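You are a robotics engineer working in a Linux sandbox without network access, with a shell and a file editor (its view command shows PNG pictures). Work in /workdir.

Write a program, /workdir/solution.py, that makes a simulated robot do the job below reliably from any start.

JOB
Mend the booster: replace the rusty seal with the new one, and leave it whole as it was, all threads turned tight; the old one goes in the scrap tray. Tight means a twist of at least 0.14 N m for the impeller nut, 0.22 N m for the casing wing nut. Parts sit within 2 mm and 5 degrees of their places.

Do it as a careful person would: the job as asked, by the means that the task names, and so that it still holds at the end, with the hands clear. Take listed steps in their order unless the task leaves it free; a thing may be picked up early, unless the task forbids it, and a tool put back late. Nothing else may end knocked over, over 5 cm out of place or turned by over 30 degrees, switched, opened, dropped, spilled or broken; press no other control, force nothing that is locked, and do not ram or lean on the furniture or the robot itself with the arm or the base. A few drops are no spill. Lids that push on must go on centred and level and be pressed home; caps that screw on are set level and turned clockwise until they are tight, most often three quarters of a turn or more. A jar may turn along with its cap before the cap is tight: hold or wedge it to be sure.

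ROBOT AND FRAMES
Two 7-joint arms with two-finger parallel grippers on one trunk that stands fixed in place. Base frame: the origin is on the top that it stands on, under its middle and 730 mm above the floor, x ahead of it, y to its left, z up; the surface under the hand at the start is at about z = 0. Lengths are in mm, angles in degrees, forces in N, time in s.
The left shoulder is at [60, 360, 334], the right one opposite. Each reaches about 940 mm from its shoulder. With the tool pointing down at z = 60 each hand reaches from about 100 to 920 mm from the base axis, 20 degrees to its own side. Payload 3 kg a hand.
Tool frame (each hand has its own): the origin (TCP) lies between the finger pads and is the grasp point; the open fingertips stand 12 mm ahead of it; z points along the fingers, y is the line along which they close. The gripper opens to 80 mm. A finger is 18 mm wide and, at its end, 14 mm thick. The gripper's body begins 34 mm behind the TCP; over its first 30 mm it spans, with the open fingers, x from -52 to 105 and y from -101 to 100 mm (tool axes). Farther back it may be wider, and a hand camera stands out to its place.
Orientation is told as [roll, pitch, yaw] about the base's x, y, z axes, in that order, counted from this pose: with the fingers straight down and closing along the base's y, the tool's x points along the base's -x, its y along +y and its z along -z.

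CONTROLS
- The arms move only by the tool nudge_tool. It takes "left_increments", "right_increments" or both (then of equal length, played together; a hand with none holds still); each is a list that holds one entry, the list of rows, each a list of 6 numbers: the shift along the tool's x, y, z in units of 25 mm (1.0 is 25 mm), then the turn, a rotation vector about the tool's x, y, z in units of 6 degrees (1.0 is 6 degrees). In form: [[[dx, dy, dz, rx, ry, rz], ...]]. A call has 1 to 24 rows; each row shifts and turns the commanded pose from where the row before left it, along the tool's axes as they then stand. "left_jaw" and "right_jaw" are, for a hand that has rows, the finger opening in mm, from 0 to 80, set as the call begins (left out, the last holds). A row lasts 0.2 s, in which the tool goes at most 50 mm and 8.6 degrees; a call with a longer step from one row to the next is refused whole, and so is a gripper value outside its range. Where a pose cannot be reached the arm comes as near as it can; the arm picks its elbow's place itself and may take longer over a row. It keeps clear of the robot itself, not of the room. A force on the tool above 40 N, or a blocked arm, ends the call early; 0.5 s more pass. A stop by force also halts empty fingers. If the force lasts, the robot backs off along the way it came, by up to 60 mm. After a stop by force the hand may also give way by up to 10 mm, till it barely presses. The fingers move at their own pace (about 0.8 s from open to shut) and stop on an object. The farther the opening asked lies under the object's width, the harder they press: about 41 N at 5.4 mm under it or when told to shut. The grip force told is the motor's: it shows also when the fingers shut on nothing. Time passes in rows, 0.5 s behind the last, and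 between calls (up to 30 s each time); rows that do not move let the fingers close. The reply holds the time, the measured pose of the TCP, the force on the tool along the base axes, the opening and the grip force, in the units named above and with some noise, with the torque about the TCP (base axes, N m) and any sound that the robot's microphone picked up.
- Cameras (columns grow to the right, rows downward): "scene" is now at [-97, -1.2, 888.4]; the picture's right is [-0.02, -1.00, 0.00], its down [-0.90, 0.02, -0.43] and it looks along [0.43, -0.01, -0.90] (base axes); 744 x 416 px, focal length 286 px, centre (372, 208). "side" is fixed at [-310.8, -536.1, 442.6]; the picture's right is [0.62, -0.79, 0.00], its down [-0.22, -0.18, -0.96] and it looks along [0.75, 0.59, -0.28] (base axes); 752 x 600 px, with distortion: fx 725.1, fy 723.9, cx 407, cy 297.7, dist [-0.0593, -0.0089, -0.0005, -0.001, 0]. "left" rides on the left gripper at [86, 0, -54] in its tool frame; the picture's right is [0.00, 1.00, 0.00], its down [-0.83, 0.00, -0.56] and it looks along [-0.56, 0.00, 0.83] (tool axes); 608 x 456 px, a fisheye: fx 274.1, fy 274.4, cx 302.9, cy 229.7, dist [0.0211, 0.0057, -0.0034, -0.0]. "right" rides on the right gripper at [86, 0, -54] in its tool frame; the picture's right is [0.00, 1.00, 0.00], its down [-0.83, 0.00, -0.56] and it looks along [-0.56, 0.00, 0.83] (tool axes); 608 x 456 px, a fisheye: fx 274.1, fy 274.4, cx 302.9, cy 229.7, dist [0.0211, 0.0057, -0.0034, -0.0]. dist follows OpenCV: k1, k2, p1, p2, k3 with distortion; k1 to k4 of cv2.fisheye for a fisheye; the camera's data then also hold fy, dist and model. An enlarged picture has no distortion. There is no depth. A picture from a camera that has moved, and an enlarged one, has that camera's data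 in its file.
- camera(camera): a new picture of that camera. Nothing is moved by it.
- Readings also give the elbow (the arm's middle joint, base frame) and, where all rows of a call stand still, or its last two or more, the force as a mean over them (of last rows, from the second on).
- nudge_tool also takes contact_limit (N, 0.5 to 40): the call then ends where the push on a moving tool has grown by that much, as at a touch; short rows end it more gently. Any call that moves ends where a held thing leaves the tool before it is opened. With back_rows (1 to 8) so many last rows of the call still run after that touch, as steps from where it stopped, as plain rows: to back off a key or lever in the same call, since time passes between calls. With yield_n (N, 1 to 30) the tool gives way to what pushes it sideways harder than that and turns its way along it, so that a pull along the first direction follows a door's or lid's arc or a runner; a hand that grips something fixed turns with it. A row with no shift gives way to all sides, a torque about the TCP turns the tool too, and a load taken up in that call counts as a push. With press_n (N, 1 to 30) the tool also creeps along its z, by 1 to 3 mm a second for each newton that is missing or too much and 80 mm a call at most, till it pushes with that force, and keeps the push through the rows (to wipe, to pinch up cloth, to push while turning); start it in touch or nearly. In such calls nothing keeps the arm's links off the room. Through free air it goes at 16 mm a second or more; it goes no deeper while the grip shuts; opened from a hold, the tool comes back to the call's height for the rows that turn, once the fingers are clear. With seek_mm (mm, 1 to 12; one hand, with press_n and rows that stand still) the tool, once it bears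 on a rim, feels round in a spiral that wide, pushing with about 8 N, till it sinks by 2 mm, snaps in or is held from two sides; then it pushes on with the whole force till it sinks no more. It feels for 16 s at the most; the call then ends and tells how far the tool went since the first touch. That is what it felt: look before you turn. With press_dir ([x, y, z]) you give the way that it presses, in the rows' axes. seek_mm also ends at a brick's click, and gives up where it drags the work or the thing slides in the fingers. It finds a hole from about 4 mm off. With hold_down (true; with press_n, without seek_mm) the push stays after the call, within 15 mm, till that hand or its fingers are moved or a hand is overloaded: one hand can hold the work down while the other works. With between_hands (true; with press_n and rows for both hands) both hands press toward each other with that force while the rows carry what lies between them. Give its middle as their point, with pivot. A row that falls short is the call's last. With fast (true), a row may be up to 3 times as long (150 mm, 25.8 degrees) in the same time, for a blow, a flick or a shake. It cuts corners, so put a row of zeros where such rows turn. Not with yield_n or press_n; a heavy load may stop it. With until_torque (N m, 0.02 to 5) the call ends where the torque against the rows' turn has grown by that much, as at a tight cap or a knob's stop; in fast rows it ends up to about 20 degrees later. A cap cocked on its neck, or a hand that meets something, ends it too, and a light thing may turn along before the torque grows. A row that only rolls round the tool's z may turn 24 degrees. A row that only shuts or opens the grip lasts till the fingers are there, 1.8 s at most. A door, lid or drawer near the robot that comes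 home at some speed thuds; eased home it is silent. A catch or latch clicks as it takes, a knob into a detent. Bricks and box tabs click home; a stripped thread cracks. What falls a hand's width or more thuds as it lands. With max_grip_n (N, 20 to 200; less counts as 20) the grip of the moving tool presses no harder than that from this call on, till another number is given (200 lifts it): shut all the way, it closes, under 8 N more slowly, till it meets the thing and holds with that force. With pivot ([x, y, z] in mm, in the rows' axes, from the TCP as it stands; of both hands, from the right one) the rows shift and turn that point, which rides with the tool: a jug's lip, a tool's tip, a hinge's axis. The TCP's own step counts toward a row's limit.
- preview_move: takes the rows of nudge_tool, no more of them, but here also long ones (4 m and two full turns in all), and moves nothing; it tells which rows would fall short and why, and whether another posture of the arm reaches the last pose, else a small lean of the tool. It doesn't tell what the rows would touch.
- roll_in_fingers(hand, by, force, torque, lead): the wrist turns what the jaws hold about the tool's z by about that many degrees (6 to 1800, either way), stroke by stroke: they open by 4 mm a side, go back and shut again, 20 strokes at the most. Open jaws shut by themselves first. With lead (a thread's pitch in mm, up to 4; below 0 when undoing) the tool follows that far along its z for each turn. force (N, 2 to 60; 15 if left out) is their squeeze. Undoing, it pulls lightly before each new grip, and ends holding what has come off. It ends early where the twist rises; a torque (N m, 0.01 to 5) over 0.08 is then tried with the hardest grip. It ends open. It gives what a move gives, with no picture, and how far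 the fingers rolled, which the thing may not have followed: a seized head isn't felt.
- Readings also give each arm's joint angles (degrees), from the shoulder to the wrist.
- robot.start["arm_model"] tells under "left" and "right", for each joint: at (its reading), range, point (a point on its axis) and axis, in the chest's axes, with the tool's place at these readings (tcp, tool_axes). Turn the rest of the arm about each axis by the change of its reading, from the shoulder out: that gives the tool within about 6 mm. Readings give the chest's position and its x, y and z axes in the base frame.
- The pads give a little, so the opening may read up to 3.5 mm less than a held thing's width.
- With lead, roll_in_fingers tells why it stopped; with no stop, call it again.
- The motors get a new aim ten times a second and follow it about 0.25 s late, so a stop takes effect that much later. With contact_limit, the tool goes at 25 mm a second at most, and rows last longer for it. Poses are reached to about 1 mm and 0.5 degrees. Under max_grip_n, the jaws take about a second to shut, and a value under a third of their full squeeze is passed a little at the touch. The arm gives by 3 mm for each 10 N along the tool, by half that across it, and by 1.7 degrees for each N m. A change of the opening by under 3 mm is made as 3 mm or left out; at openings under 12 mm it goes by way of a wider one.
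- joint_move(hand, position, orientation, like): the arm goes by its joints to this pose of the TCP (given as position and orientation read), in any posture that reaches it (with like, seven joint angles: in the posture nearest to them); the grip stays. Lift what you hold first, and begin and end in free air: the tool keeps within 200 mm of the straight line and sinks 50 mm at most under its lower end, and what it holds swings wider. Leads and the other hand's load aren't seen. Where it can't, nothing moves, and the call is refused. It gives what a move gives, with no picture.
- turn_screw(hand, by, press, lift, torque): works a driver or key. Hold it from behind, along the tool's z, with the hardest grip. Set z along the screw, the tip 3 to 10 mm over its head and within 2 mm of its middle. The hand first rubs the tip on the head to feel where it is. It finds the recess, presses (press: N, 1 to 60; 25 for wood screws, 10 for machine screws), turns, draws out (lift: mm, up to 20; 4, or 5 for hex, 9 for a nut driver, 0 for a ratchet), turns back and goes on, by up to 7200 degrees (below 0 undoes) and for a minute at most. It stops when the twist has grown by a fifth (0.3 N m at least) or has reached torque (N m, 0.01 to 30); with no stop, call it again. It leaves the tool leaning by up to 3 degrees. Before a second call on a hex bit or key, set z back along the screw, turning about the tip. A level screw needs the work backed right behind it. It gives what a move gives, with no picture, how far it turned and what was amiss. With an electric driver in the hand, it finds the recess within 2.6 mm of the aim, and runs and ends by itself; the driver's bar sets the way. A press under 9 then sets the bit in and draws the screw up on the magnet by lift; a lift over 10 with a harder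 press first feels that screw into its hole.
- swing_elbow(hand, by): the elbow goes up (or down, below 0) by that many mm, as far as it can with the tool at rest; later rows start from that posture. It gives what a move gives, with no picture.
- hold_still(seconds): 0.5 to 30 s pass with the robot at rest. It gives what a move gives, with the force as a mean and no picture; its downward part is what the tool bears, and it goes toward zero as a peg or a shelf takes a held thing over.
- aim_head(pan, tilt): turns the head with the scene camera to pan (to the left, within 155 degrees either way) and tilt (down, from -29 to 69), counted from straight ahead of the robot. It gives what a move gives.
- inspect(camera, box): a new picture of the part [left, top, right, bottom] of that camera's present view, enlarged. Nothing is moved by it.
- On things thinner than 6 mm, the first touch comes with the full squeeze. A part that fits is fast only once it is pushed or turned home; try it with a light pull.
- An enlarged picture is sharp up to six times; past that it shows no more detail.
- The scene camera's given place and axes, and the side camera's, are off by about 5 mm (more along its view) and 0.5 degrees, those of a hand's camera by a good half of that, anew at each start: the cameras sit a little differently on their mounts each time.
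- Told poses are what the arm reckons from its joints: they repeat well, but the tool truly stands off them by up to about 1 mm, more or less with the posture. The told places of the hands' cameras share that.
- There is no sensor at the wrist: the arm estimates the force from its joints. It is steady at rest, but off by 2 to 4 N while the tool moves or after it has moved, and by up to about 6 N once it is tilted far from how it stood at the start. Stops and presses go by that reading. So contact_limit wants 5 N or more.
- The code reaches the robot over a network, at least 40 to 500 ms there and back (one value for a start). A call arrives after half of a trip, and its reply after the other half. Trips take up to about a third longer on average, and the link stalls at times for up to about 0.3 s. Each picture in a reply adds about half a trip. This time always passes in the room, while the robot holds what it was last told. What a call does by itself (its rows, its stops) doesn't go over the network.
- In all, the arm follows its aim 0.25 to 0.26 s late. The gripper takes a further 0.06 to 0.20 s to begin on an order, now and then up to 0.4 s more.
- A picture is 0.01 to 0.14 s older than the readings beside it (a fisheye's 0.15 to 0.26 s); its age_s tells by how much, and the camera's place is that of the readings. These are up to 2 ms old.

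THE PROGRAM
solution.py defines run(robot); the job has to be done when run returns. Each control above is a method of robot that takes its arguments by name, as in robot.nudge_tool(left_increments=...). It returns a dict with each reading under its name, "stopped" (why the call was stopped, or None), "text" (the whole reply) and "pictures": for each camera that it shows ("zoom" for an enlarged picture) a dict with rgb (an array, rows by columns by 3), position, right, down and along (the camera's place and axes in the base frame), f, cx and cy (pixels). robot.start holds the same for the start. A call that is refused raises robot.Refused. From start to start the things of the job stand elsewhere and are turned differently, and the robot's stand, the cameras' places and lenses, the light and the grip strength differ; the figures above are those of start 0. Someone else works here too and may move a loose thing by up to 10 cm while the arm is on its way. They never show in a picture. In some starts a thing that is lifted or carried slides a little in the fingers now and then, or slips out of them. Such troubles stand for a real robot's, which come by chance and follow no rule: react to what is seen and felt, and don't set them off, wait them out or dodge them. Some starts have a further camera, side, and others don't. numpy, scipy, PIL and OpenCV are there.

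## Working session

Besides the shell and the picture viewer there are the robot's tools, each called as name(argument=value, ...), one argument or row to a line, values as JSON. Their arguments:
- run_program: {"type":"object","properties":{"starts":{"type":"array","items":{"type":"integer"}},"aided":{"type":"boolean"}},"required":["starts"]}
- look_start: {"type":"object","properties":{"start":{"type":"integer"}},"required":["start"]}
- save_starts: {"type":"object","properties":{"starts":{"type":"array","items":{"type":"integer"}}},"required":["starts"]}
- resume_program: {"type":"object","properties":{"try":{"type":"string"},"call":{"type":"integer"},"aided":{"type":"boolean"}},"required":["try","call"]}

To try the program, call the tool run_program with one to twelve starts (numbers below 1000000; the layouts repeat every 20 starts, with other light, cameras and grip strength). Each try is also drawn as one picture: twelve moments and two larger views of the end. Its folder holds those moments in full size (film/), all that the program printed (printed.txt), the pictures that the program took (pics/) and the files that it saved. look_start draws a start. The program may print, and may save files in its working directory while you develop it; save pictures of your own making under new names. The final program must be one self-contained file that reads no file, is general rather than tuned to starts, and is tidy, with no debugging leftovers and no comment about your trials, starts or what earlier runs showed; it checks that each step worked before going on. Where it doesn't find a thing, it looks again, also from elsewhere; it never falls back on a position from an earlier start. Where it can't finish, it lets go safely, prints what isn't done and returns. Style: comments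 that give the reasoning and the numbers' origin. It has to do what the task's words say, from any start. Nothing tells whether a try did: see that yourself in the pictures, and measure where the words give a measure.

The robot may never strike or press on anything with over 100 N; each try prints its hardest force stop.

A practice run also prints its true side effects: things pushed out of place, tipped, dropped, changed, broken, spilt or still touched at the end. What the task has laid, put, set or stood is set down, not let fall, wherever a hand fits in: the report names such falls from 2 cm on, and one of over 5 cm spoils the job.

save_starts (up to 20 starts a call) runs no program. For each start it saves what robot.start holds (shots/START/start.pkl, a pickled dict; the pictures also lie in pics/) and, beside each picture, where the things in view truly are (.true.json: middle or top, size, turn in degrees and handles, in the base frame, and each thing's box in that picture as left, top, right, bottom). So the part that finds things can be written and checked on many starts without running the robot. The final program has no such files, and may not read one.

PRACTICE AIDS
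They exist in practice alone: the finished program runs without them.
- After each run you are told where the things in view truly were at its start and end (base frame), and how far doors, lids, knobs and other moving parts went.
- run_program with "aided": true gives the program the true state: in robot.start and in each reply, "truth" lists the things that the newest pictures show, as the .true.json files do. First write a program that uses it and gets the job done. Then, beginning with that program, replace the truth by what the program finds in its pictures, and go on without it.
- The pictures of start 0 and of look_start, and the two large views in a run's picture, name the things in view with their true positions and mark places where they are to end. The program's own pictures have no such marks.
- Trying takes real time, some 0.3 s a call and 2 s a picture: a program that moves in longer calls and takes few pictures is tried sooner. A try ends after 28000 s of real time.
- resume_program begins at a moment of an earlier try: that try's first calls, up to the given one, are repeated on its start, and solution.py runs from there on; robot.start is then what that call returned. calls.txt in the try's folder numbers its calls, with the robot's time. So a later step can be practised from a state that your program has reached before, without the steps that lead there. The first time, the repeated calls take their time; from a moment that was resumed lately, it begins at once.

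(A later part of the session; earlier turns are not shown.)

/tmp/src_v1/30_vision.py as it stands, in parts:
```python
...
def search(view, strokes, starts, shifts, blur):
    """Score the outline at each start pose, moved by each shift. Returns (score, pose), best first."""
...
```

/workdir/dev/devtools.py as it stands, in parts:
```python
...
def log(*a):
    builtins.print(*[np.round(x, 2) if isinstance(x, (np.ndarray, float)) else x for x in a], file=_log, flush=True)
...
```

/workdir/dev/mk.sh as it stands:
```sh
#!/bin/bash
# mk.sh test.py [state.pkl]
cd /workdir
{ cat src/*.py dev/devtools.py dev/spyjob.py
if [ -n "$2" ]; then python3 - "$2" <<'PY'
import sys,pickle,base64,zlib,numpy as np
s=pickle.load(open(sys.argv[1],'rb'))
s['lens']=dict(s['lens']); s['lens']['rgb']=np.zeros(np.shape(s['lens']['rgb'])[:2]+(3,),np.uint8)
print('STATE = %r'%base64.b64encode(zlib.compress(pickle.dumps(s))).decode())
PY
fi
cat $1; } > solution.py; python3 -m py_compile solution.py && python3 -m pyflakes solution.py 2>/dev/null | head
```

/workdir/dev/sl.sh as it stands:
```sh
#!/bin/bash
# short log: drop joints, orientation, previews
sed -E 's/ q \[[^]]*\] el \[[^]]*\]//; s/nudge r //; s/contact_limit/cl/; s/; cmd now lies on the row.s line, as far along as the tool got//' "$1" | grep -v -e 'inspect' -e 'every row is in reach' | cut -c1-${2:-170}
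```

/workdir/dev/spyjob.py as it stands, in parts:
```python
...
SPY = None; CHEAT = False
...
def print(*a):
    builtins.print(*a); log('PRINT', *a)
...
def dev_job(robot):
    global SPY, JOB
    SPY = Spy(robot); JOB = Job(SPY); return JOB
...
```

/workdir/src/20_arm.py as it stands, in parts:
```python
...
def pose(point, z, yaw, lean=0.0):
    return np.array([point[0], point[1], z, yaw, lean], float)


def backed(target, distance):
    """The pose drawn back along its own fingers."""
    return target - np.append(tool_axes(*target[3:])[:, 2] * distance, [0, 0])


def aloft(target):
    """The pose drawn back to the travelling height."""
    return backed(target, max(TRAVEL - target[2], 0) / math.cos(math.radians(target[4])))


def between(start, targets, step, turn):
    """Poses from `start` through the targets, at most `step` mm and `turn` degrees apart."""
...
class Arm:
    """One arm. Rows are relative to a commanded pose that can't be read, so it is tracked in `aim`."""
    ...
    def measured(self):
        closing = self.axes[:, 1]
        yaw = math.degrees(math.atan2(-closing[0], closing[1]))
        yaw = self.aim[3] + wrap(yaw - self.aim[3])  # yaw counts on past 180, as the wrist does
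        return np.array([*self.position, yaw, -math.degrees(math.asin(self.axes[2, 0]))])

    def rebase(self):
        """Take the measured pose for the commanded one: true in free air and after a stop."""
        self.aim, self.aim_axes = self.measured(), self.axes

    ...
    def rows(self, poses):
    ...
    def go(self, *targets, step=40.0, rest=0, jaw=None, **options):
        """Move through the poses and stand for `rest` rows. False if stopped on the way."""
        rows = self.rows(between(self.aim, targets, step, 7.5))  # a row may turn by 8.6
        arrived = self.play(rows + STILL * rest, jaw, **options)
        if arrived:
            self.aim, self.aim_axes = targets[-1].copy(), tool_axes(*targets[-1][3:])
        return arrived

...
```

```bash
cd /workdir && python3 - <<'E'
import pickle
s=pickle.load(open('shots/4/start.pkl','rb'))
import pprint
pprint.pprint(s['arm_model']['left'],width=200,compact=True)
pprint.pprint(s['arm_model']['right'],width=200,compact=True)
E
cat dev/t13.py | head -40; ls runs/015_start15; grep -n "LEAN\|lean" runs/015_start15/log.txt | head
```

```text
{'at': [2.66, -2.31, 1.05, 113.25, 0.04, 69.17, 3.67],
 'axis': [[0.0, 0.0, -1.0], [0.0464, 0.9989, 0.0], [0.0403, -0.0019, -0.9992], [0.0647, 0.9979, 0.0007], [-0.932, 0.0602, 0.3574], [0.0644, 0.9979, 0.0001], [0.0018, -0.0002, 1.0]],
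 'point': [[60.0, 360.0, 0.0], [60.0, 360.0, 0.0], [47.3, 360.6, 315.8], [129.5, 355.3, 319.1], [516.8, 330.2, 258.9], [516.8, 330.2, 258.9], [604.5, 324.5, 151.8]],
 'range': [[-164.0, 164.0], [-99.0, 99.0], [-164.0, 164.0], [6.0, 174.0], [-164.0, 164.0], [-33.0, 179.0], [-209.0, 119.0]],
 'slides': [False, False, False, False, False, False, False],
 'tcp': [604.3, 324.6, 51.8],
 'tool_axes': [[-1.0, 0.0004, 0.0018], [0.0004, 1.0, 0.0002], [-0.0018, 0.0002, -1.0]]}
{'at': [14.63, 13.39, 4.34, 93.65, -1.02, 73.1, 19.02],
 'axis': [[0.0, 0.0, 1.0], [-0.2526, 0.9676, 0.0], [0.2241, 0.0585, 0.9728], [-0.3232, 0.9462, 0.0175], [0.9033, 0.3139, -0.2924], [-0.3281, 0.9446, 0.0005], [-0.0018, -0.0001, -1.0]],
 'point': [[60.0, -360.0, 0.0], [60.0, -360.0, 0.0], [130.8, -341.5, 307.4], [206.7, -315.3, 288.4], [576.8, -188.2, 255.0], [576.8, -188.2, 255.0], [659.7, -159.3, 147.8]],
 'range': [[-164.0, 164.0], [-99.0, 99.0], [-164.0, 164.0], [6.0, 174.0], [-164.0, 164.0], [-33.0, 179.0], [-209.0, 119.0]],
 'slides': [False, False, False, False, False, False, False],
 'tcp': [659.6, -159.4, 47.8],
 'tool_axes': [[-1.0, -0.0024, 0.0018], [-0.0024, 1.0, -0.0001], [-0.0018, -0.0001, -1.0]]}
def run(robot):
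    job = load_job(robot); A = job.arm; P = job.bench.parts
    nut = P[3]; seat = job.seat(nut)
    A.aim[3] = -38.8; A.rebase()
    def truth():
        job.camera.look(seat[:3] + [0, 0, 10], 30); t = SPY.truth['impeller nut'][0]
        log('NUT', t['yaw'], t['foot_top_z']); return t['yaw']
    y0 = truth(); h0 = A.aim[3]
    def square(z=133.6):
        y = truth(); job.regrip(nut, pose(seat, z, 120 + wrap(h0 + y - y0 - 120, 60)))
    job.regrip(nut, pose(seat, 134, 141.2))
    A.twirl(SHUT, (3, -55, -0.2), (1, 0, 0), jaw=0)
    for k in range(10):
        A.twirl((2, -4, 0), (1, 0, 0))
        if A.opening > 19.6: break
    log('slow again'); square(); A.twirl(SHUT, (10, -20, 0), (1, 0, 0), jaw=0)
    log('deep'); square(132.2); A.twirl(SHUT, (10, -20, 0), (1, 0, 0), jaw=0)
    log('fast'); square(); A.twirl(SHUT, (1, -23, 0), (1, 0, 0), jaw=0)
    log('faster'); square(); A.twirl(SHUT, (3, -60, 0), (1, 0, 0), jaw=0)
    log('roll'); square()
    r = SPY.roll_in_fingers(hand='right', by=60, force=60, torque=0.3, lead=1.25); A.read(r); A.rebase(); log(extra(r))
    truth()
calls.txt
film
film.png
log.txt
pics
pics.json
printed.txt
solution.py
```

```bash
cd /workdir && cat > dev/t20.py <<'E'
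import re
def run(robot):
    job = dev_job(robot); A = job.arm
    left = Arm(robot, 'left')
    left.go(pose(left.aim, max(left.aim[2], 400), 0), pose((480, 440), 540, 0))
    A.go(pose(A.aim, 400, 0), pose((330, 40), 330, 60), jaw=42)
    out = open('map.txt', 'w')
    for spot in ((143, 265), (116, 212), (82, 62), (103,55)):
        for lean in (0, 15, 25, 32, -30, -40, -48):
            line_ = []
            for yaw in range(-60, 241, 20):
                t = pose(spot, 15 + 9.5 * abs(math.sin(math.radians(lean))), yaw, lean)
                poses = between(A.aim, [aloft(t)], 10, 3)
                poses = [poses[round(i)] for i in np.linspace(len(poses) - 1, 0, 8, endpoint=False)[::-1]]
                poses += [backed(t, d) for d in (150, 120, 100, 80, 70, 60, 50, 40, 30, 25, 20, 15, 10, 5, 0)]
                txt = robot.preview_move(right_increments=[A.rows(poses)])['text']
                if 'every row' in txt: line_.append('  ok  ')
                else:
                    m = re.search(r'\(row (\d+): ([^;]*);', txt)
                    k = 'B' if 'body' in m.group(2) else 'O' if 'other arm' in m.group(2) else 'J'
                    line_.append('%s%02d%s  ' % (k, int(m.group(1)), '+' if 'another posture' in txt else '-'))
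            builtins.print(spot, '%3d' % lean, ''.join(line_), file=out, flush=True)
E
dev/mk.sh dev/t20.py
```

```text
(no output)
```

run_program(
  starts=[4],
  aided=true,
)

```text
start 4: the program ran to its end; ended at 97 s after 450 calls; force stops 0; side effects: none; picture: runs/026_start4/film.png
truly, at the start (base frame, mm): new seal middle [143.0, 265.0, 8.0], turned 28.0 degrees; blue booster casing middle [293.0, 40.0, 116.0], turned -90.0 degrees; casing wing nut middle [305.0, 98.0, 137.0], turned -90.0 degrees; casing wing nut middle [305.0, -18.0, 137.0], turned -90.0 degrees; scrap tray top [285.0, -160.0, 4.0], turned -90.0 degrees; booster pump leaflet middle [545.0, 5.0, 133.0], turned -95.0 degrees
truly, at the end (base frame, mm): new seal middle [143.0, 265.0, 8.0], turned 28.0 degrees; closed pump impeller middle [305.0, 40.0, 113.0], turned -90.0 degrees; blue booster casing middle [293.0, 40.0, 116.0], turned -90.0 degrees; impeller nut middle [305.0, 40.0, 125.0], turned -90.0 degrees; casing wing nut middle [305.0, 98.0, 137.0], turned -90.0 degrees; casing wing nut middle [305.0, -18.0, 137.0], turned -90.0 degrees; scrap tray top [285.0, -160.0, 4.0], turned -90.0 degrees; booster pump leaflet middle [545.0, 5.0, 133.0], turned -95.0 degrees; scrap tray middle [285.0, -160.0, 13.0], turned -90.0 degrees
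```

```bash
cd /workdir && python3 -c "print(' '*14+''.join('%5d ' % y for y in range(-60,241,20)))"; cat runs/026_start4/map.txt | sed 's/(82, 62)/( 82,  62)/; s/(103, 55)/(103,  55)/'
```

```text
                -60   -40   -20     0    20    40    60    80   100   120   140   160   180   200   220   240 
(143, 265)   0 O06-  O06-  O07-  O07-  O07-  O06-  O06-  O06-  O06-  O07-  O08-  O07-  O08-  O07-  O07-  O07-  
(143, 265)  15 O05-  O06-  O06-  O05-  O05-  O06-  O06-  O08-  B13-  B13-  B14-  B13-  B12-  B11-  O08-  O08-  
(143, 265)  25 O05-  O05-  O04-  O05-  O05-  O06-  B11-  B15-  B18-  B20-  B20-  B18-  B16-  B11-  O09-  O08-  
(143, 265)  32 O05-  O04-  O04-  O04-  O05-  B08-  B12-  B17-  B22-    ok    ok  B22-  B18-  B12-  J08-  J08-  
(143, 265) -30 B16-  B16-  B16-  B16-  B12-  J08-  J07-  O06-  O05-  O04-  O05-  O05-  O05-  O05-  O06-  O06-  
(143, 265) -40 B17-  B17-  B17-  B17-  J08-  J07-  J06-  J06-  O04-  O04-  O04-  O04-  O04-  O05-  O05-  B08-  
(143, 265) -48 B22-  B22-  B21-  B19-  J07-  J06-  J05-  J05-  O04-  O04-  O04-  O04-  O04-  O05-  B05-  B06-  
(116, 212)   0 O06-  O07-  O08-  O07-  O06-  O06-  O06-  O07+  O08+  O08+  O08+  O08-  O08-  O07-  O07-  O07-  
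(116, 212)  15 O06-  O06-  O05-  O05-  O06-  O07-  B22-    ok    ok    ok    ok  B21-  B11-  O10-  O08-  O07-  
(116, 212)  25 O05-  O05-  O05-  O05-  O06-  B08-    ok    ok    ok    ok    ok    ok  B13-  O10-  O09-  O08-  
(116, 212)  32 O05-  O04-  O04-  O05-  B07-  B08-  B08+    ok    ok    ok    ok    ok  B16-  B11-  O09-  O08-  
(116, 212) -30 B21-  B23-    ok  B15-  B11-  O09-  O07-  O05-  O05-  O04-  O05-  O05-  O05-  O06-  B07-    ok  
(116, 212) -40   ok    ok    ok  B18-  B11-  J08-  J07-  O05-  O04-  O04-  O04-  O04-  O05-  O05-  B06-  B07+  
(116, 212) -48   ok    ok    ok  B20-  J08-  J06-  J06-  O06-  O04-  O04-  O04-  O04-  O04-  B05-  B05-  B06+  
( 82,  62)   0 B08-  B08-  B10-  B10+  B09-  B10-  B10-  B10+  B10-  B10-  B10-  B10-  B10+  B10+  B10+  B10+  
( 82,  62)  15 B07-  B07-  B07-  B08-  B07-  B09-  B16-  B08-  B09-  B12-  B17-    ok    ok    ok    ok    ok  
( 82,  62)  25 B06-  B06-  B06-  B06-  B06-  B08-  B07-  B08-  B10-  B15-  B20-    ok    ok    ok    ok  O08+  
( 82,  62)  32 O06-  B06-  B06-  B05-  B06-  B07-  B07-  J07-  J07-  B15-  B23-    ok    ok    ok    ok  O08+  
( 82,  62) -30 B15-  B22-    ok    ok    ok    ok  O07+  O06+  O06+  O06-  O07-  B06-  B06-  B07-  B07-  B07-  
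( 82,  62) -40 J08-  B23-    ok    ok    ok    ok  O08+  O05+  O05+  O05-  O05-  B06-  B05-  B06-  B06-  B07-  
( 82,  62) -48 J08-  B23-    ok    ok    ok    ok  O09+  O05+  O04-  O05-  O05-  O05-  B05-  B05-  B05-  B06-  
(103,  55)   0 B08-  B09-    ok    ok  B13-  B16-    ok    ok  B16-  B15-  B17-    ok    ok    ok    ok    ok  
(103,  55)  15 B07-  B07-  B08-  B10-  B07-  B11-  B22-  B09-  B13-  B16-    ok    ok    ok    ok    ok    ok  
(103,  55)  25 B07-  B06-  B07-  B06-  B07-  B08-  B08-  J08-  B13-  B17-    ok    ok    ok    ok    ok    ok  
(103,  55)  32 B06-  B06-  B06-  B06-  B07-  B07-  J07-  J07-  J07-  B19-    ok    ok    ok    ok    ok  O08+  
(103,  55) -30 B18-    ok    ok    ok    ok    ok  O08+  O07+  O07+  O06-  O07-  B06-  B06-  B07-  B07-  B08-  
(103,  55) -40 J08-    ok    ok    ok    ok    ok    ok  O06+  O05+  O06-  O05-  B06-  B05-  B06-  B06-  J07-  
(103,  55) -48 J08-    ok    ok    ok    ok    ok    ok  O06+  O05+  O05-  O05-  B05-  B05-  B05-  B05-  J07-  
```

```bash
cd /workdir && cat > dev/t21.py <<'E'
import re
def run(robot):
    job = dev_job(robot); A = job.arm
    left = Arm(robot, 'left')
    left.go(pose(left.aim, max(left.aim[2], 400), 0), pose((480, 440), 540, 0))
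    A.go(pose(A.aim, 400, 0), pose((330, 40), 330, 60), jaw=42)
    out = open('map.txt', 'w')
    for spot in ((143, 265), (135, 274), (60, 50), (165,360), (60,240)):
        for lean in (30, 35, 40, -50, -55, -60, -65):
            line_ = []
            for yaw in (range(60, 201, 15) if lean > 0 else range(-90, 51, 15)):
                t = pose(spot, 15 + 9.5 * abs(math.sin(math.radians(lean))), yaw, lean)
                top = backed(t, 200)
                poses = between(A.aim, [top], 10, 3)
                poses = [poses[round(i)] for i in np.linspace(len(poses) - 1, 0, 8, endpoint=False)[::-1]]
                poses += [backed(t, d) for d in (150, 120, 100, 80, 70, 60, 50, 40, 30, 25, 20, 15, 10, 5, 0)]
                txt = robot.preview_move(right_increments=[A.rows(poses)])['text']
                if 'every row' in txt: line_.append('  ok  ')
                else:
                    m = re.search(r'\(row (\d+): ([^;]*);', txt)
                    k = 'B' if 'body' in m.group(2) else 'O' if 'other arm' in m.group(2) else 'J'
                    line_.append('%s%02d%s  ' % (k, int(m.group(1)), '+' if 'another posture' in txt else '-'))
            builtins.print('%3d %3d' % spot, '%3d' % lean, ''.join(line_), file=out, flush=True)
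    spot = (420, -330)
    for lean, yaw in ((20, 90), (25, 90), (30, 90), (35, 90), (40, 90), (-30, -90), (-40, -90), (-50, -90), (-55, -90), (-60, -90), (-65, -90)):
        if lean == 20: A.go(pose(spot, 330, 60))
        if lean == -30: A.go(pose(spot, 200, 90), pose(spot, 200, -90))
        A.go(pose(spot, 90, yaw, lean), rest=1); f0 = A.force[2]
        A.go(pose(spot, 5, yaw, lean), step=1.5, contact_limit=7)
        log('TOUCH', lean, A.position, A.measured()[4], A.force[2] - f0, A.stop[:60])
        if lean in (35, -55): SPY.inspect(camera='side', box=[300, 100, 752, 500])
        A.go(pose(spot, 90, yaw, lean)); A.rebase()
E
dev/mk.sh dev/t21.py; ls shots/4/pics shots/9/pics | head -30
```

```text
shots/4/pics:
000_left.json
000_left.png
000_left.true.json
000_right.json
000_right.png
000_right.true.json
000_scene.json
000_scene.png
000_scene.true.json
000_side.json
000_side.png
000_side.true.json

shots/9/pics:
000_left.json
000_left.png
000_left.true.json
000_right.json
000_right.png
000_right.true.json
000_scene.json
000_scene.png
000_scene.true.json
000_side.json
000_side.png
000_side.true.json
```

run_program(
  starts=[4],
  aided=true,
)

```text
start 4: the program ran to its end; ended at 248 s after 409 calls; force stops 0; side effects: none; picture: runs/027_start4/film.png
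truly, at the start (base frame, mm): new seal middle [143.0, 265.0, 8.0], turned 28.0 degrees; blue booster casing middle [293.0, 40.0, 116.0], turned -90.0 degrees; casing wing nut middle [305.0, 98.0, 137.0], turned -90.0 degrees; casing wing nut middle [305.0, -18.0, 137.0], turned -90.0 degrees; scrap tray top [285.0, -160.0, 4.0], turned -90.0 degrees; booster pump leaflet middle [545.0, 5.0, 133.0], turned -95.0 degrees
truly, at the end (base frame, mm): new seal middle [143.0, 265.0, 8.0], turned 28.0 degrees; blue booster casing middle [293.0, 40.0, 116.0], turned -90.0 degrees; casing wing nut middle [305.0, 98.0, 137.0], turned -90.0 degrees; casing wing nut middle [305.0, -18.0, 137.0], turned -90.0 degrees; scrap tray top [285.0, -160.0, 4.0], turned -90.0 degrees; scrap tray middle [285.0, -160.0, 13.0], turned -90.0 degrees; yellow pole coil middle [314.0, -564.0, 20.0], turned 0.0 degrees; cream cooling fan middle [425.0, -585.0, 10.0], turned -90.0 degrees; booster pump leaflet middle [545.0, 5.0, 133.0], turned -95.0 degrees; upper motor shield middle [435.0, -725.0, 13.0], turned -10.0 degrees
```

```bash
cd /workdir && python3 -c "print(' '*11+''.join('%5d ' % y for y in range(60,201,15))); print(' '*11+''.join('%5d ' % y for y in range(-90,51,15)))"; cat runs/027_start4/map.txt; grep ^TOUCH runs/027_start4/log.txt; ls runs/027_start4/pics
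```

```text
              60    75    90   105   120   135   150   165   180   195 
             -90   -75   -60   -45   -30   -15     0    15    30    45 
143 265  30 B11-  B15-  B19-  B21-  B23-  B23-  B22-  B21-  B17-  B13-  
143 265  35 B12-  B17-  B23-    ok    ok    ok    ok  B23-  B18-  B15-  
143 265  40 B08-  B17-    ok    ok    ok    ok    ok    ok  B19-  B16-  
143 265 -50 B23-  B22-  B23-  B23-  B23-  B22-  B19-  J08-  J07-  J06-  
143 265 -55   ok    ok    ok    ok    ok    ok  B20-  J08-  J06-  J06-  
143 265 -60 J11-    ok    ok    ok    ok    ok  B20-  J07-  J06-  J06-  
143 265 -65 J10-    ok    ok    ok    ok    ok  B20-  J07-  J06-  J05-  
135 274  30 B11-  B14-  B16-  B17-  B18-  B19-  B17-  B17-  B15-  B12-  
135 274  35 B12-  B14-  B16-  B19-  B21-  B21-  B20-  B17-  B15-  B13-  
135 274  40 B08-  B15-  B17-  B19-  B23-  B23-  B22-  B18-  B16-  B14-  
135 274 -50 B17-  B19-  B20-  B20-  B19-  B19-  B17-  J08-  J07-  J06-  
135 274 -55 B18-  B20-  B22-  B23-  B22-  B19-  B17-  J07-  J06-  J06-  
135 274 -60 J10-  B20-    ok    ok    ok  B19-  B17-  J07-  J06-  J05-  
135 274 -65 J09-  B21-    ok    ok    ok  B20-  B17-  J07-  J06-  J05-  
 60  50  30 B07-  J07-  J07-  J08-  B15-  B16-  B17-  B18-    ok    ok  
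 60  50  35 B06-  J06-  J06-  J07-  J08-  B16-  B17-  B19-    ok    ok  
 60  50  40 J06-  J06-  J06-  J06-  J07-  B16-  B17-  B19-    ok    ok  
 60  50 -50 J06-  J07-  J08-  B16-  B17-  B20-    ok    ok    ok    ok  
 60  50 -55 J06-  J07-  J08-  B16-  B17-  B20-    ok    ok    ok    ok  
 60  50 -60 J06-  J07-  J08-  B16-  B18-  B20-  B23-    ok    ok    ok  
 60  50 -65 J06-  J07-  J08-  B16-  B18-  B21-  B23-    ok    ok    ok  
165 360  30 O06-  O07-  B09-  B10-  B12-  B14-  B15-  B16-  B17-  J08-  
165 360  35 O06-  B09-  B09-  B11-  B12-  B14-  B16-  B18-  B19-  J08-  
165 360  40 B09-  B09-  B10-  B11-  B13-  B15-  B17-  B19-  J08-  J08-  
165 360 -50 B11-  B12-  B14-  B16-  B17-  B18-  J07-  J06-  J05-  J05-  
165 360 -55 B11-  B12-  B15-  B16-  B18-  B20-  J07-  J06-  J05-  J05-  
165 360 -60 B11-  B13-  B15-  B16-  B18-  B20-  J07-  J05-  J05-  J05-  
165 360 -65 B12-  B13-  B15-  B17-  B18-  B20-  J06-  J05-  J05-  J05-  
 60 240  30 B08-  B21-  B08-  B20-  B19-  B17-  B13-  O10-  O09-  O09-  
 60 240  35 B07-  B08-  B22+  B23-  B22-  B17-  B14-  B11-  B10-  B09-  
 60 240  40 B07-  B08+  B09+    ok    ok  B17-  B16-  B12-  B10-  B09-  
 60 240 -50 B08-  B22-  B21-  B18-  B16-  B14-  B11-  B10-  J08-  J07-  
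 60 240 -55 B08-    ok    ok  B19-  B17-  B15-  B12-  B10-  J08-  J07-  
 60 240 -60 B08-    ok    ok  B19-  B17-  B15-  B12-  B10-  J07-  J06-  
 60 240 -65 B08-  B09+    ok  B19-  B17-  B15-  B12-  B10-  J07-  J06-  
TOUCH 20 [ 420.1 -329.7   14.8] 19.8 -0.9 stopped in row 5 (right hand): the force on the tool changed
TOUCH 25 [ 420.9 -327.3   15.4] 24.9 1.7 stopped in row 4 (right hand): the force on the tool changed
TOUCH 30 [ 420.7 -327.2   15.2] 30.1 1.9 stopped in row 5 (right hand): the force on the tool changed
TOUCH 35 [ 421.  -332.    15.4] 35.3 1.0 stopped in row 5 (right hand): the force on the tool changed
TOUCH 40 [ 419.8 -333.8   23.1] 39.6 3.0 stopped in row 23 (right hand): the force on the tool change
TOUCH -30 [ 420.9 -328.    15. ] -30.3 1.1 stopped in row 5 (right hand): the force on the tool changed
TOUCH -40 [ 419.7 -333.1   15.2] -40.1 2.1 stopped in row 4 (right hand): the force on the tool changed
TOUCH -50 [ 421.2 -327.6   14.8] -50.0 1.3 stopped in row 5 (right hand): the force on the tool changed
TOUCH -55 [ 420.  -327.4   17. ] -54.9 1.3 stopped in row 3 (right hand): the force on the tool changed
TOUCH -60 [ 421.  -332.5   23.1] -60.3 0.4 stopped in row 23 (right hand): the force on the tool change
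TOUCH -65 [ 420.8 -331.7   28.2] -64.9 3.4 stopped in row 18 (right hand): the force on the tool change
000_left.json
000_left.png
000_right.json
000_right.png
000_scene.json
000_scene.png
000_side.json
000_side.png
396_zoom.json
396_zoom.png
430_zoom.json
430_zoom.png
```

```bash
cd /workdir && sed -n '/STEP remove impeller nut/,/STEP remove impeller [0-9]/p' runs/025_start155/log.txt | grep -v inspect | tail -12 | cut -c1-250; echo; awk '/STEP install impeller nut/{f=1} f' runs/025_start155/log.txt | grep -v inspect | sed -E 's/right hand would fall short: row [0-9, ]+//' | cut -c1-260 | head -24
```

```text
  #212 t469 nudge r 3  [304.9, 40.9, 144.6] [-0.1, -0.1, -166.3] F [-0.4, -0.5, -2.0] Mz -0.17 op 18.4 g 41.2 q [53, 6, 6, 143, -1, 31, -134] el [123, -264, 640]  
  #213 t470 nudge r 2  [304.7, 40.3, 215.7] [-0.1, -0.1, -166.3] F [1.1, 1.7, -2.0] Mz 0.04 op 18.4 g 41.1 q [52, -3, 6, 142, 1, 42, -136] el [91, -304, 654]  
FIT held impeller nut [305.46  40.28 202.03 133.82  -0.     0.02] share 0.90 guess [ 1.   0.   0.3  0.1 -0.   0. ] true [305.  40. 202. 134.   0.   0.]
SLIDE 0.38
  #215 preview every row is in reach
  #216 t477 nudge r 24  [195.0, -30.0, 110.0] [0.0, 0.0, 40.2] F [0.5, -0.5, -1.4] Mz 0.11 op 18.4 g 41.3 q [38, -3, 31, 164, 5, 19, 24] el [75, -294, 654]  
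  #217 t478 nudge r 3  [194.3, -29.4, 39.6] [0.1, -0.1, 40.2] F [-0.3, -0.5, -0.2] Mz 0.16 op 18.4 g 41.1 q [46, 15, 14, 160, -32, 7, 51] el [156, -233, 619]  
  #218 t480 nudge r 7 contact_limit=8 [195.2, -30.4, 20.1] [0.1, -0.1, 40.1] F [-0.2, 0.4, 0.7] Mz 0.1 op 18.4 g 41.0 q [52, 19, 7, 158, -38, 3, 56] el [163, -212, 606]  
  #219 t483 nudge r 10 contact_limit=6 [195.3, -30.3, 13.9] [0.1, 0.0, 40.1] F [0.1, 1.5, 1.5] Mz 0.01 op 18.4 g 41.0 q [54, 20, 4, 158, -38, 2, 57] el [164, -205, 602]  9: TOUCH; cmd now lies on the row's line, as far along as the tool got 
  #220 t484 nudge r 1 jaw=30.0 [195.3, -30.3, 13.9] [0.1, 0.0, 40.1] F [0.1, 1.8, 0.8] Mz 0.01 op 30.4 g 0.1 q [54, 20, 4, 158, -39, 2, 57] el [164, -204, 602]  
  #221 t485 nudge r 2  [195.3, -30.5, 44.2] [0.1, -0.1, 40.2] F [0.8, 0.5, -1.0] Mz -0.14 op 30.4 g 0.0 q [44, 14, 16, 161, -31, 7, 50] el [153, -239, 623]  
STEP remove impeller 221

STEP install impeller nut 542
  #543 preview every row is in reach
  #544 t890 nudge r 2  [305.1, 40.0, 215.1] [0.1, 0.0, 90.2] F [-0.2, 0.3, -1.0] Mz -0.12 op 74.4 g 0.0 q [63, -3, -4, 142, 0, 42, -32] el [95, -306, 654]  
  #545 preview every row is in reach
  #546 t893 nudge r 10  [196.2, -30.4, 215.4] [0.1, -0.1, 30.3] F [0.4, 1.4, -1.2] Mz -0.11 op 74.4 g 0.1 q [62, -23, 6, 162, 4, 41, 35] el [31, -398, 657]  
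FIT fit15 impeller nut [195.58 -30.2    0.   -19.76   0.     0.  ] share 0.96 guess [ 0.1 -0.   0.   0.1  0.   0. ] true [195. -31.   0. -20.   0.   0.]
PRINT Stopped: the hand has no room to take the impeller nut. Not done: put on the impeller nut, put on the casing, put on the right wing nut, put on the left wing nut, tighten the right wing nut, tighten the left wing nut
  #548 t895 nudge r 3  [195.4, -30.2, 330.6] [0.2, -0.2, 30.4] F [0.0, 0.8, -2.4] Mz -0.17 op 74.4 g 0.1 q [63, -35, 5, 152, 3, 62, 35] el [3, -456, 641]  
```

```bash
cd /workdir && sed -n '/STEP install new seal/,/STEP install spacer/p' runs/025_start155/log.txt > /tmp/l.txt; dev/sl.sh /tmp/l.txt 170 | grep -v preview | cut -c1-175 | head -90
```

```text
STEP install new seal 291
  #294 t590 13  [81.9, 62.4, 215.2] [0.0, -0.3, 0.1] F [1.0, 0.2, 0.0] Mz 0.05 op 42.0 g 0.0  
FIT fit15 new seal [81.9  62.71  0.    0.    0.    0.  ] share 0.95 guess [-0.3  0.3  0.   0.   0.   0. ] true [ 82.  62.   0. 178.   0.   0.]
  #378 t616 18  [540.3, -419.7, 216.2] [-0.2, 0.1, 120.0] F [-1.0, -0.9, -1.3] Mz -0.07 op 42.0 g 0.2  
BARE [ 540. -420.    0.] True
  #380 t618 swing r 0 hand=right by=200 [540.8, -419.2, 216.5] [-0.2, 0.1, 119.9] F [-2.9, -0.4, -0.1] Mz -0.08 op 42.0 g 0.1  right hand out of reach, approached as far 
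  #381 t620 joint r 0 hand=right position=[540.18, -419.82, 215.72] orientation=[0.0, 0.0, 119.99999999999999] like=[23.0, -6.6, -30.200000000000003, 138.7, -9.6, 42.5, -
  #382 t623 joint r 0 hand=right position=[540.1, -420.0, 215.6] orientation=[0.0, 0.0, 119.99999999999999] like=[-7.200000000000003, -1.5, 0.0, 138.7, -1.6, 42.5, -126.0
  #384 t629 22 jaw=42.0 [90.8, 61.8, 64.3] [0.1, -9.8, 180.0] F [-0.7, -0.7, 0.6] Mz 0.07 op 42.0 g 0.1  
FIT fit4 new seal [82.6 62.2  0.   0.   0.   0. ] share 0.98 guess [ 0.7 -0.5  0.   0.   0.   0. ] true [ 82.  62.   0. 178.   0.   0.]
  #386 t631 5  [85.9, 61.9, 31.7] [0.1, -9.8, 179.9] F [0.0, -0.4, 0.0] Mz 0.11 op 42.0 g 0.0  
  #387 t632 2  [85.9, 62.8, 32.8] [0.1, -9.8, 179.9] F [-0.8, 0.4, 0.5] Mz -0.04 op 42.0 g 0.1  
  #388 t633 2  [85.4, 62.0, 32.8] [0.1, -9.8, 179.9] F [-1.1, 0.3, -0.4] Mz -0.01 op 42.0 g 0.2  
  #389 t635 6 cl=8 [82.4, 62.0, 16.8] [0.1, -9.9, 179.9] F [-1.0, 0.8, 0.9] Mz 0.15 op 42.0 g 0.0  
  #390 t637 1 jaw=0.0 [82.5, 62.0, 17.0] [0.1, -9.8, 179.9] F [-1.0, 0.7, 1.2] Mz 0.16 op 27.0 g 41.6  
  #391 t639 6  [116.4, 62.2, 215.7] [0.2, -9.8, 179.9] F [-0.7, -0.4, -1.7] Mz -0.05 op 27.0 g 41.6  
  #392 t641 swing r 0 hand=right by=200 [116.4, 62.1, 216.0] [0.1, -9.8, 180.0] F [0.8, -0.5, -0.1] Mz 0.12 op 27.0 g 41.3  right hand out of reach, approached as far as 
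  #394 t646 24  [519.2, -427.1, 147.2] [-0.1, -9.7, 20.0] F [-1.3, 0.5, -0.4] Mz -0.02 op 27.0 g 40.7  
  #395 t648 4  [536.2, -421.3, 43.4] [-0.2, -9.9, 20.0] F [0.4, -1.1, 0.1] Mz 0.06 op 27.0 g 40.7  
  #396 t650 7 cl=8 [539.7, -419.6, 23.7] [-0.2, -9.9, 20.0] F [0.7, 0.9, -0.6] Mz 0.13 op 27.0 g 40.3  
  #397 t653 10 cl=6 [540.1, -419.7, 17.4] [-0.1, -9.9, 20.0] F [0.6, 0.5, -0.4] Mz 0.1 op 27.0 g 40.8  9: TOUCH 
  #398 t654 1 jaw=42.0 [540.0, -419.7, 17.3] [-0.1, -9.9, 20.0] F [0.6, 0.5, -0.7] Mz 0.1 op 42.0 g 0.1  
  #399 t655 2  [534.5, -421.7, 46.6] [-0.1, -9.9, 20.0] F [0.5, -0.5, -2.8] Mz -0.23 op 42.0 g 0.0  
  #401 t658 5  [508.2, -431.7, 215.4] [-0.1, -9.9, 20.0] F [0.4, 0.3, -0.9] Mz -0.03 op 42.0 g 0.0  
  #403 t662 15  [540.8, -420.1, 215.2] [0.2, 0.0, 120.0] F [-0.9, -0.6, 1.4] Mz -0.1 op 42.0 g 0.1  
FIT fit15 new seal [ 540.37 -419.18    0.   -159.93    0.      0.  ] share 0.95 guess [0.4 0.6 0.  0.  0.  0. ] true [ 540. -420.    0.   18.    0.    0.]
  #407 t668 19 jaw=42.0 [539.7, -419.4, 65.5] [-0.1, 0.1, 20.2] F [-1.3, 0.2, -0.3] Mz 0.15 op 42.0 g 0.0  
FIT fit4 new seal [ 540.53 -419.37    0.   -159.93    0.      0.  ] share 0.99 guess [ 0.2 -0.2  0.   0.   0.   0. ] true [ 540. -420.    0.   18.    0.    0.]
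  #409 t670 5  [540.8, -419.6, 31.6] [-0.1, 0.1, 20.2] F [-1.7, 0.6, -0.6] Mz -0.13 op 42.0 g 0.0  
  #410 t672 6 cl=8 [541.2, -419.7, 15.0] [-0.1, 0.1, 20.2] F [-0.6, 0.8, 1.1] Mz 0.01 op 42.0 g 0.0  
  #411 t673 1 jaw=0.0 [541.1, -419.8, 15.0] [-0.1, 0.1, 20.2] F [-0.5, 0.7, 1.1] Mz 0.01 op 27.2 g 40.8  
  #412 t675 5  [540.2, -419.3, 214.3] [-0.1, 0.1, 20.2] F [-0.2, 0.2, -1.9] Mz -0.15 op 27.2 g 41.1  
  #414 t679 16  [304.4, 41.1, 157.0] [0.0, 0.3, 90.1] F [-0.3, 0.5, 1.3] Mz -0.03 op 27.2 g 40.7  
FIT held new seal [304.78  41.24 142.03 -90.03  -0.99  -0.  ] share 0.96 guess [ 0.4  0.5  0.   0.  -1.  -0. ] true [305.  41. 142.  88.   0.   0.]
SLIDE 0.75
  #416 t681 2  [304.8, 41.4, 152.9] [0.0, 0.3, 90.1] F [0.9, -0.4, 0.2] Mz 0.05 op 27.2 g 41.1  
  #417 t685 24 cl=7 [305.7, 41.2, 130.9] [0.0, 0.3, 90.1] F [-1.7, 0.7, -0.4] Mz 0.15 op 27.2 g 40.7  17: TOUCH 
  #418 t690 20 cl=28.0 [305.4, 42.5, 115.5] [-0.1, 0.1, 90.4] F [0.1, 1.3, 0.4] Mz 0.12 op 27.4 g 40.7  20: TOUCH 
PRINT Trying again: the new seal doesn't go on.
  #419 t693 10  [305.9, 40.6, 153.1] [-0.1, 0.1, 90.2] F [-0.2, -0.7, -3.0] Mz -0.17 op 27.2 g 40.9  
  #420 t694 2  [305.1, 41.0, 214.2] [0.0, 0.2, 90.3] F [-0.5, 0.9, -1.1] Mz -0.17 op 27.2 g 40.7  
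  #422 t699 19  [541.4, -419.7, 39.0] [-0.1, 0.3, 20.0] F [0.3, 0.4, -0.3] Mz 0.0 op 27.2 g 41.1  
  #423 t701 7 cl=8 [541.5, -418.8, 22.0] [-0.1, 0.4, 20.0] F [0.1, -0.3, 0.3] Mz 0.02 op 27.2 g 40.8  
  #424 t704 10 cl=6 [541.5, -419.5, 13.0] [0.0, 0.3, 20.0] F [-1.2, 1.7, 2.9] Mz 0.05 op 27.0 g 41.1  
  #425 t705 1 jaw=42.0 [541.9, -419.9, 13.0] [0.0, 0.2, 20.0] F [-0.5, -0.3, 2.9] Mz -0.09 op 41.8 g 0.1  
  #426 t706 2  [541.1, -419.0, 41.6] [0.0, 0.3, 20.1] F [-1.2, -1.6, -0.4] Mz -0.14 op 42.0 g 0.1  
  #428 t708 5  [541.3, -418.4, 214.8] [-0.1, 0.1, 20.1] F [-0.2, -0.6, -0.8] Mz -0.05 op 42.0 g 0.0  
  #430 t712 15  [540.7, -419.4, 215.1] [-0.2, -0.1, 119.9] F [0.3, -0.7, 0.1] Mz 0.01 op 42.0 g 0.0  
FIT fit15 new seal [ 539.74 -419.42    0.   -160.13    0.      0.  ] share 0.96 guess [-1.4  0.2  0.   0.   0.   0. ] true [ 539. -420.    0.   14.    0.    0.]
  #434 t718 19 jaw=42.0 [539.2, -419.8, 64.7] [-0.1, -0.1, 20.0] F [1.8, -0.5, 0.2] Mz 0.1 op 42.0 g 0.1  
FIT fit4 new seal [ 539.92 -419.4     0.   -160.13    0.      0.  ] share 1.00 guess [0.2 0.  0.  0.  0.  0. ] true [ 539. -420.    0.   14.    0.    0.]
  #436 t720 5  [539.9, -419.1, 31.6] [-0.1, -0.2, 20.0] F [-0.1, -0.6, -1.4] Mz 0.04 op 42.0 g 0.1  
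  #437 t722 6 cl=8 [540.4, -419.4, 14.5] [-0.1, -0.1, 20.0] F [-0.1, -0.8, 0.2] Mz 0.06 op 42.0 g 0.0  
  #438 t724 1 jaw=0.0 [540.3, -419.3, 14.5] [-0.1, -0.2, 20.0] F [0.1, -0.9, 0.5] Mz 0.06 op 27.0 g 41.4  
  #439 t725 5  [538.8, -419.3, 214.9] [-0.1, -0.1, 20.0] F [0.2, 0.9, -1.9] Mz -0.1 op 27.0 g 41.2  
  #441 t729 16  [303.9, 41.1, 156.4] [-0.2, -0.4, 90.2] F [-0.7, 0.0, 0.3] Mz -0.04 op 27.0 g 41.4  
FIT held new seal [304.36  40.42 141.61 -89.94  -0.54  -0.  ] share 0.96 guess [ 0.5 -0.3 -0.3  0.  -0.5 -0. ] true [304.  40. 142.  84.   0.   0.]
SLIDE 0.65
  #443 t731 2  [304.8, 40.5, 151.9] [-0.2, -0.4, 90.1] F [-0.4, 0.5, -0.1] Mz 0.03 op 27.0 g 40.8  
  #444 t732 2  [306.0, 40.5, 152.8] [-0.2, -0.4, 90.1] F [-1.3, 0.7, -0.2] Mz -0.01 op 27.0 g 41.4  
  #445 t733 2  [304.9, 41.6, 152.9] [-0.2, -0.4, 90.1] F [-0.1, 0.6, -0.5] Mz -0.07 op 27.0 g 41.6  
  #446 t738 24 cl=7 [305.1, 41.7, 129.5] [-0.2, -0.4, 90.1] F [-1.3, -0.2, -2.4] Mz 0.05 op 27.0 g 41.0  18: TOUCH 
  #447 t742 19 cl=28.0 [305.2, 42.1, 117.7] [-0.2, -0.4, 90.1] F [-3.1, -1.8, 0.6] Mz 0.04 op 27.0 g 40.7  16: TOUCH 
PRINT Trying again: the new seal doesn't go on.
  #448 t744 9  [304.6, 41.5, 153.3] [-0.2, -0.4, 90.1] F [-1.0, 0.4, -1.6] Mz 0.08 op 27.0 g 40.9  
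  #449 t746 2  [303.8, 41.3, 215.7] [-0.2, -0.4, 90.1] F [-0.5, 0.0, -0.7] Mz -0.08 op 27.0 g 40.8  
  #451 t750 19  [541.0, -419.4, 40.0] [0.1, -0.5, 20.0] F [-1.3, -0.7, 0.0] Mz 0.08 op 27.0 g 41.3  
  #452 t752 7 cl=8 [540.3, -419.8, 21.1] [0.1, -0.5, 20.0] F [0.1, 1.2, 1.6] Mz 0.03 op 27.0 g 40.9  
  #453 t755 10 cl=6 [540.4, -419.7, 14.3] [0.1, -0.5, 20.0] F [0.4, 1.3, 0.8] Mz -0.08 op 27.0 g 40.9  10: TOUCH 
  #454 t756 1 jaw=42.0 [540.4, -419.7, 14.2] [0.1, -0.5, 20.0] F [0.6, 1.3, 0.3] Mz -0.09 op 42.0 g 0.1  
  #455 t758 2  [540.1, -419.3, 44.5] [0.1, -0.5, 20.0] F [-0.4, -0.3, -2.3] Mz -0.26 op 42.0 g 0.0  
  #457 t760 5  [538.4, -419.6, 214.7] [0.1, -0.5, 20.0] F [-0.5, -0.3, -2.5] Mz -0.13 op 42.0 g 0.0  
  #459 t764 16  [540.4, -419.6, 214.9] [0.2, 0.0, 119.9] F [-0.5, -0.6, -0.4] Mz -0.06 op 42.0 g 0.1  
FIT fit15 new seal [ 538.97 -419.85    0.   -160.13    0.      0.  ] share 0.96 guess [-1.1 -0.   0.   0.   0.   0. ] true [ 539. -420.    0.   12.    0.    0.]
  #463 t770 20 jaw=42.0 [538.3, -420.4, 64.8] [-0.2, 0.1, 19.7] F [-0.8, -1.0, 0.0] Mz -0.02 op 42.0 g 0.0  
FIT fit4 new seal [ 539.18 -419.78    0.   -160.13    0.      0.  ] share 1.00 guess [0.2 0.1 0.  0.  0.  0. ] true [ 539. -420.    0.   12.    0.    0.]
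  #465 t772 5  [539.6, -420.1, 31.4] [-0.2, 0.1, 19.7] F [-1.2, 1.3, -0.1] Mz -0.08 op 42.0 g 0.0  
  #466 t773 2  [539.6, -420.2, 31.5] [-0.2, 0.1, 19.7] F [-1.2, 1.3, -0.1] Mz -0.09 op 42.0 g 0.1  
  #467 t774 2  [538.7, -419.2, 31.7] [-0.2, 0.1, 19.7] F [-1.4, 0.7, -0.6] Mz -0.01 op 42.0 g 0.0  
  #468 t776 6 cl=8 [539.5, -419.7, 14.5] [-0.2, 0.1, 19.7] F [-0.7, 1.8, 0.9] Mz 0.11 op 42.0 g 0.0  
  #469 t777 1 jaw=0.0 [539.5, -419.6, 14.6] [-0.2, 0.1, 19.7] F [-0.8, 1.9, 1.0] Mz 0.11 op 27.0 g 40.9  
  #470 t779 5  [538.7, -419.3, 215.2] [-0.2, 0.1, 19.7] F [0.6, 1.1, -0.4] Mz -0.04 op 27.0 g 41.0  
  #472 t783 16  [305.2, 42.1, 155.6] [0.3, 0.4, 90.1] F [-0.3, -0.9, -0.4] Mz -0.03 op 27.0 g 41.1  
FIT held new seal [305.52  41.53 141.13 -89.74  -0.97  -0.  ] share 0.95 guess [ 0.3 -0.2  0.1  0.  -1.  -0. ] true [305.  41. 141.  82.   1.   0.]
SLIDE 0.42
  #474 t785 2  [305.5, 40.9, 151.4] [0.3, 0.4, 90.0] F [0.7, 0.3, -0.4] Mz 0.12 op 27.0 g 40.6  
  #475 t786 2  [305.7, 40.9, 152.6] [0.3, 0.4, 90.0] F [-0.2, -0.5, -0.9] Mz 0.07 op 27.0 g 40.9  
  #476 t787 2  [304.3, 40.8, 152.4] [0.3, 0.4, 90.0] F [-0.6, 1.0, 0.0] Mz -0.01 op 27.0 g 41.1  
  #477 t792 24 cl=7 [305.4, 40.7, 130.2] [0.3, 0.4, 90.0] F [-0.5, 0.0, 0.6] Mz 0.08 op 27.0 g 40.7  18: TOUCH 
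  #478 t796 20 cl=28.0 [305.1, 41.4, 110.0] [0.0, 0.2, 90.1] F [-4.0, -4.9, 16.9] Mz 0.1 op 26.8 g 41.5  
```

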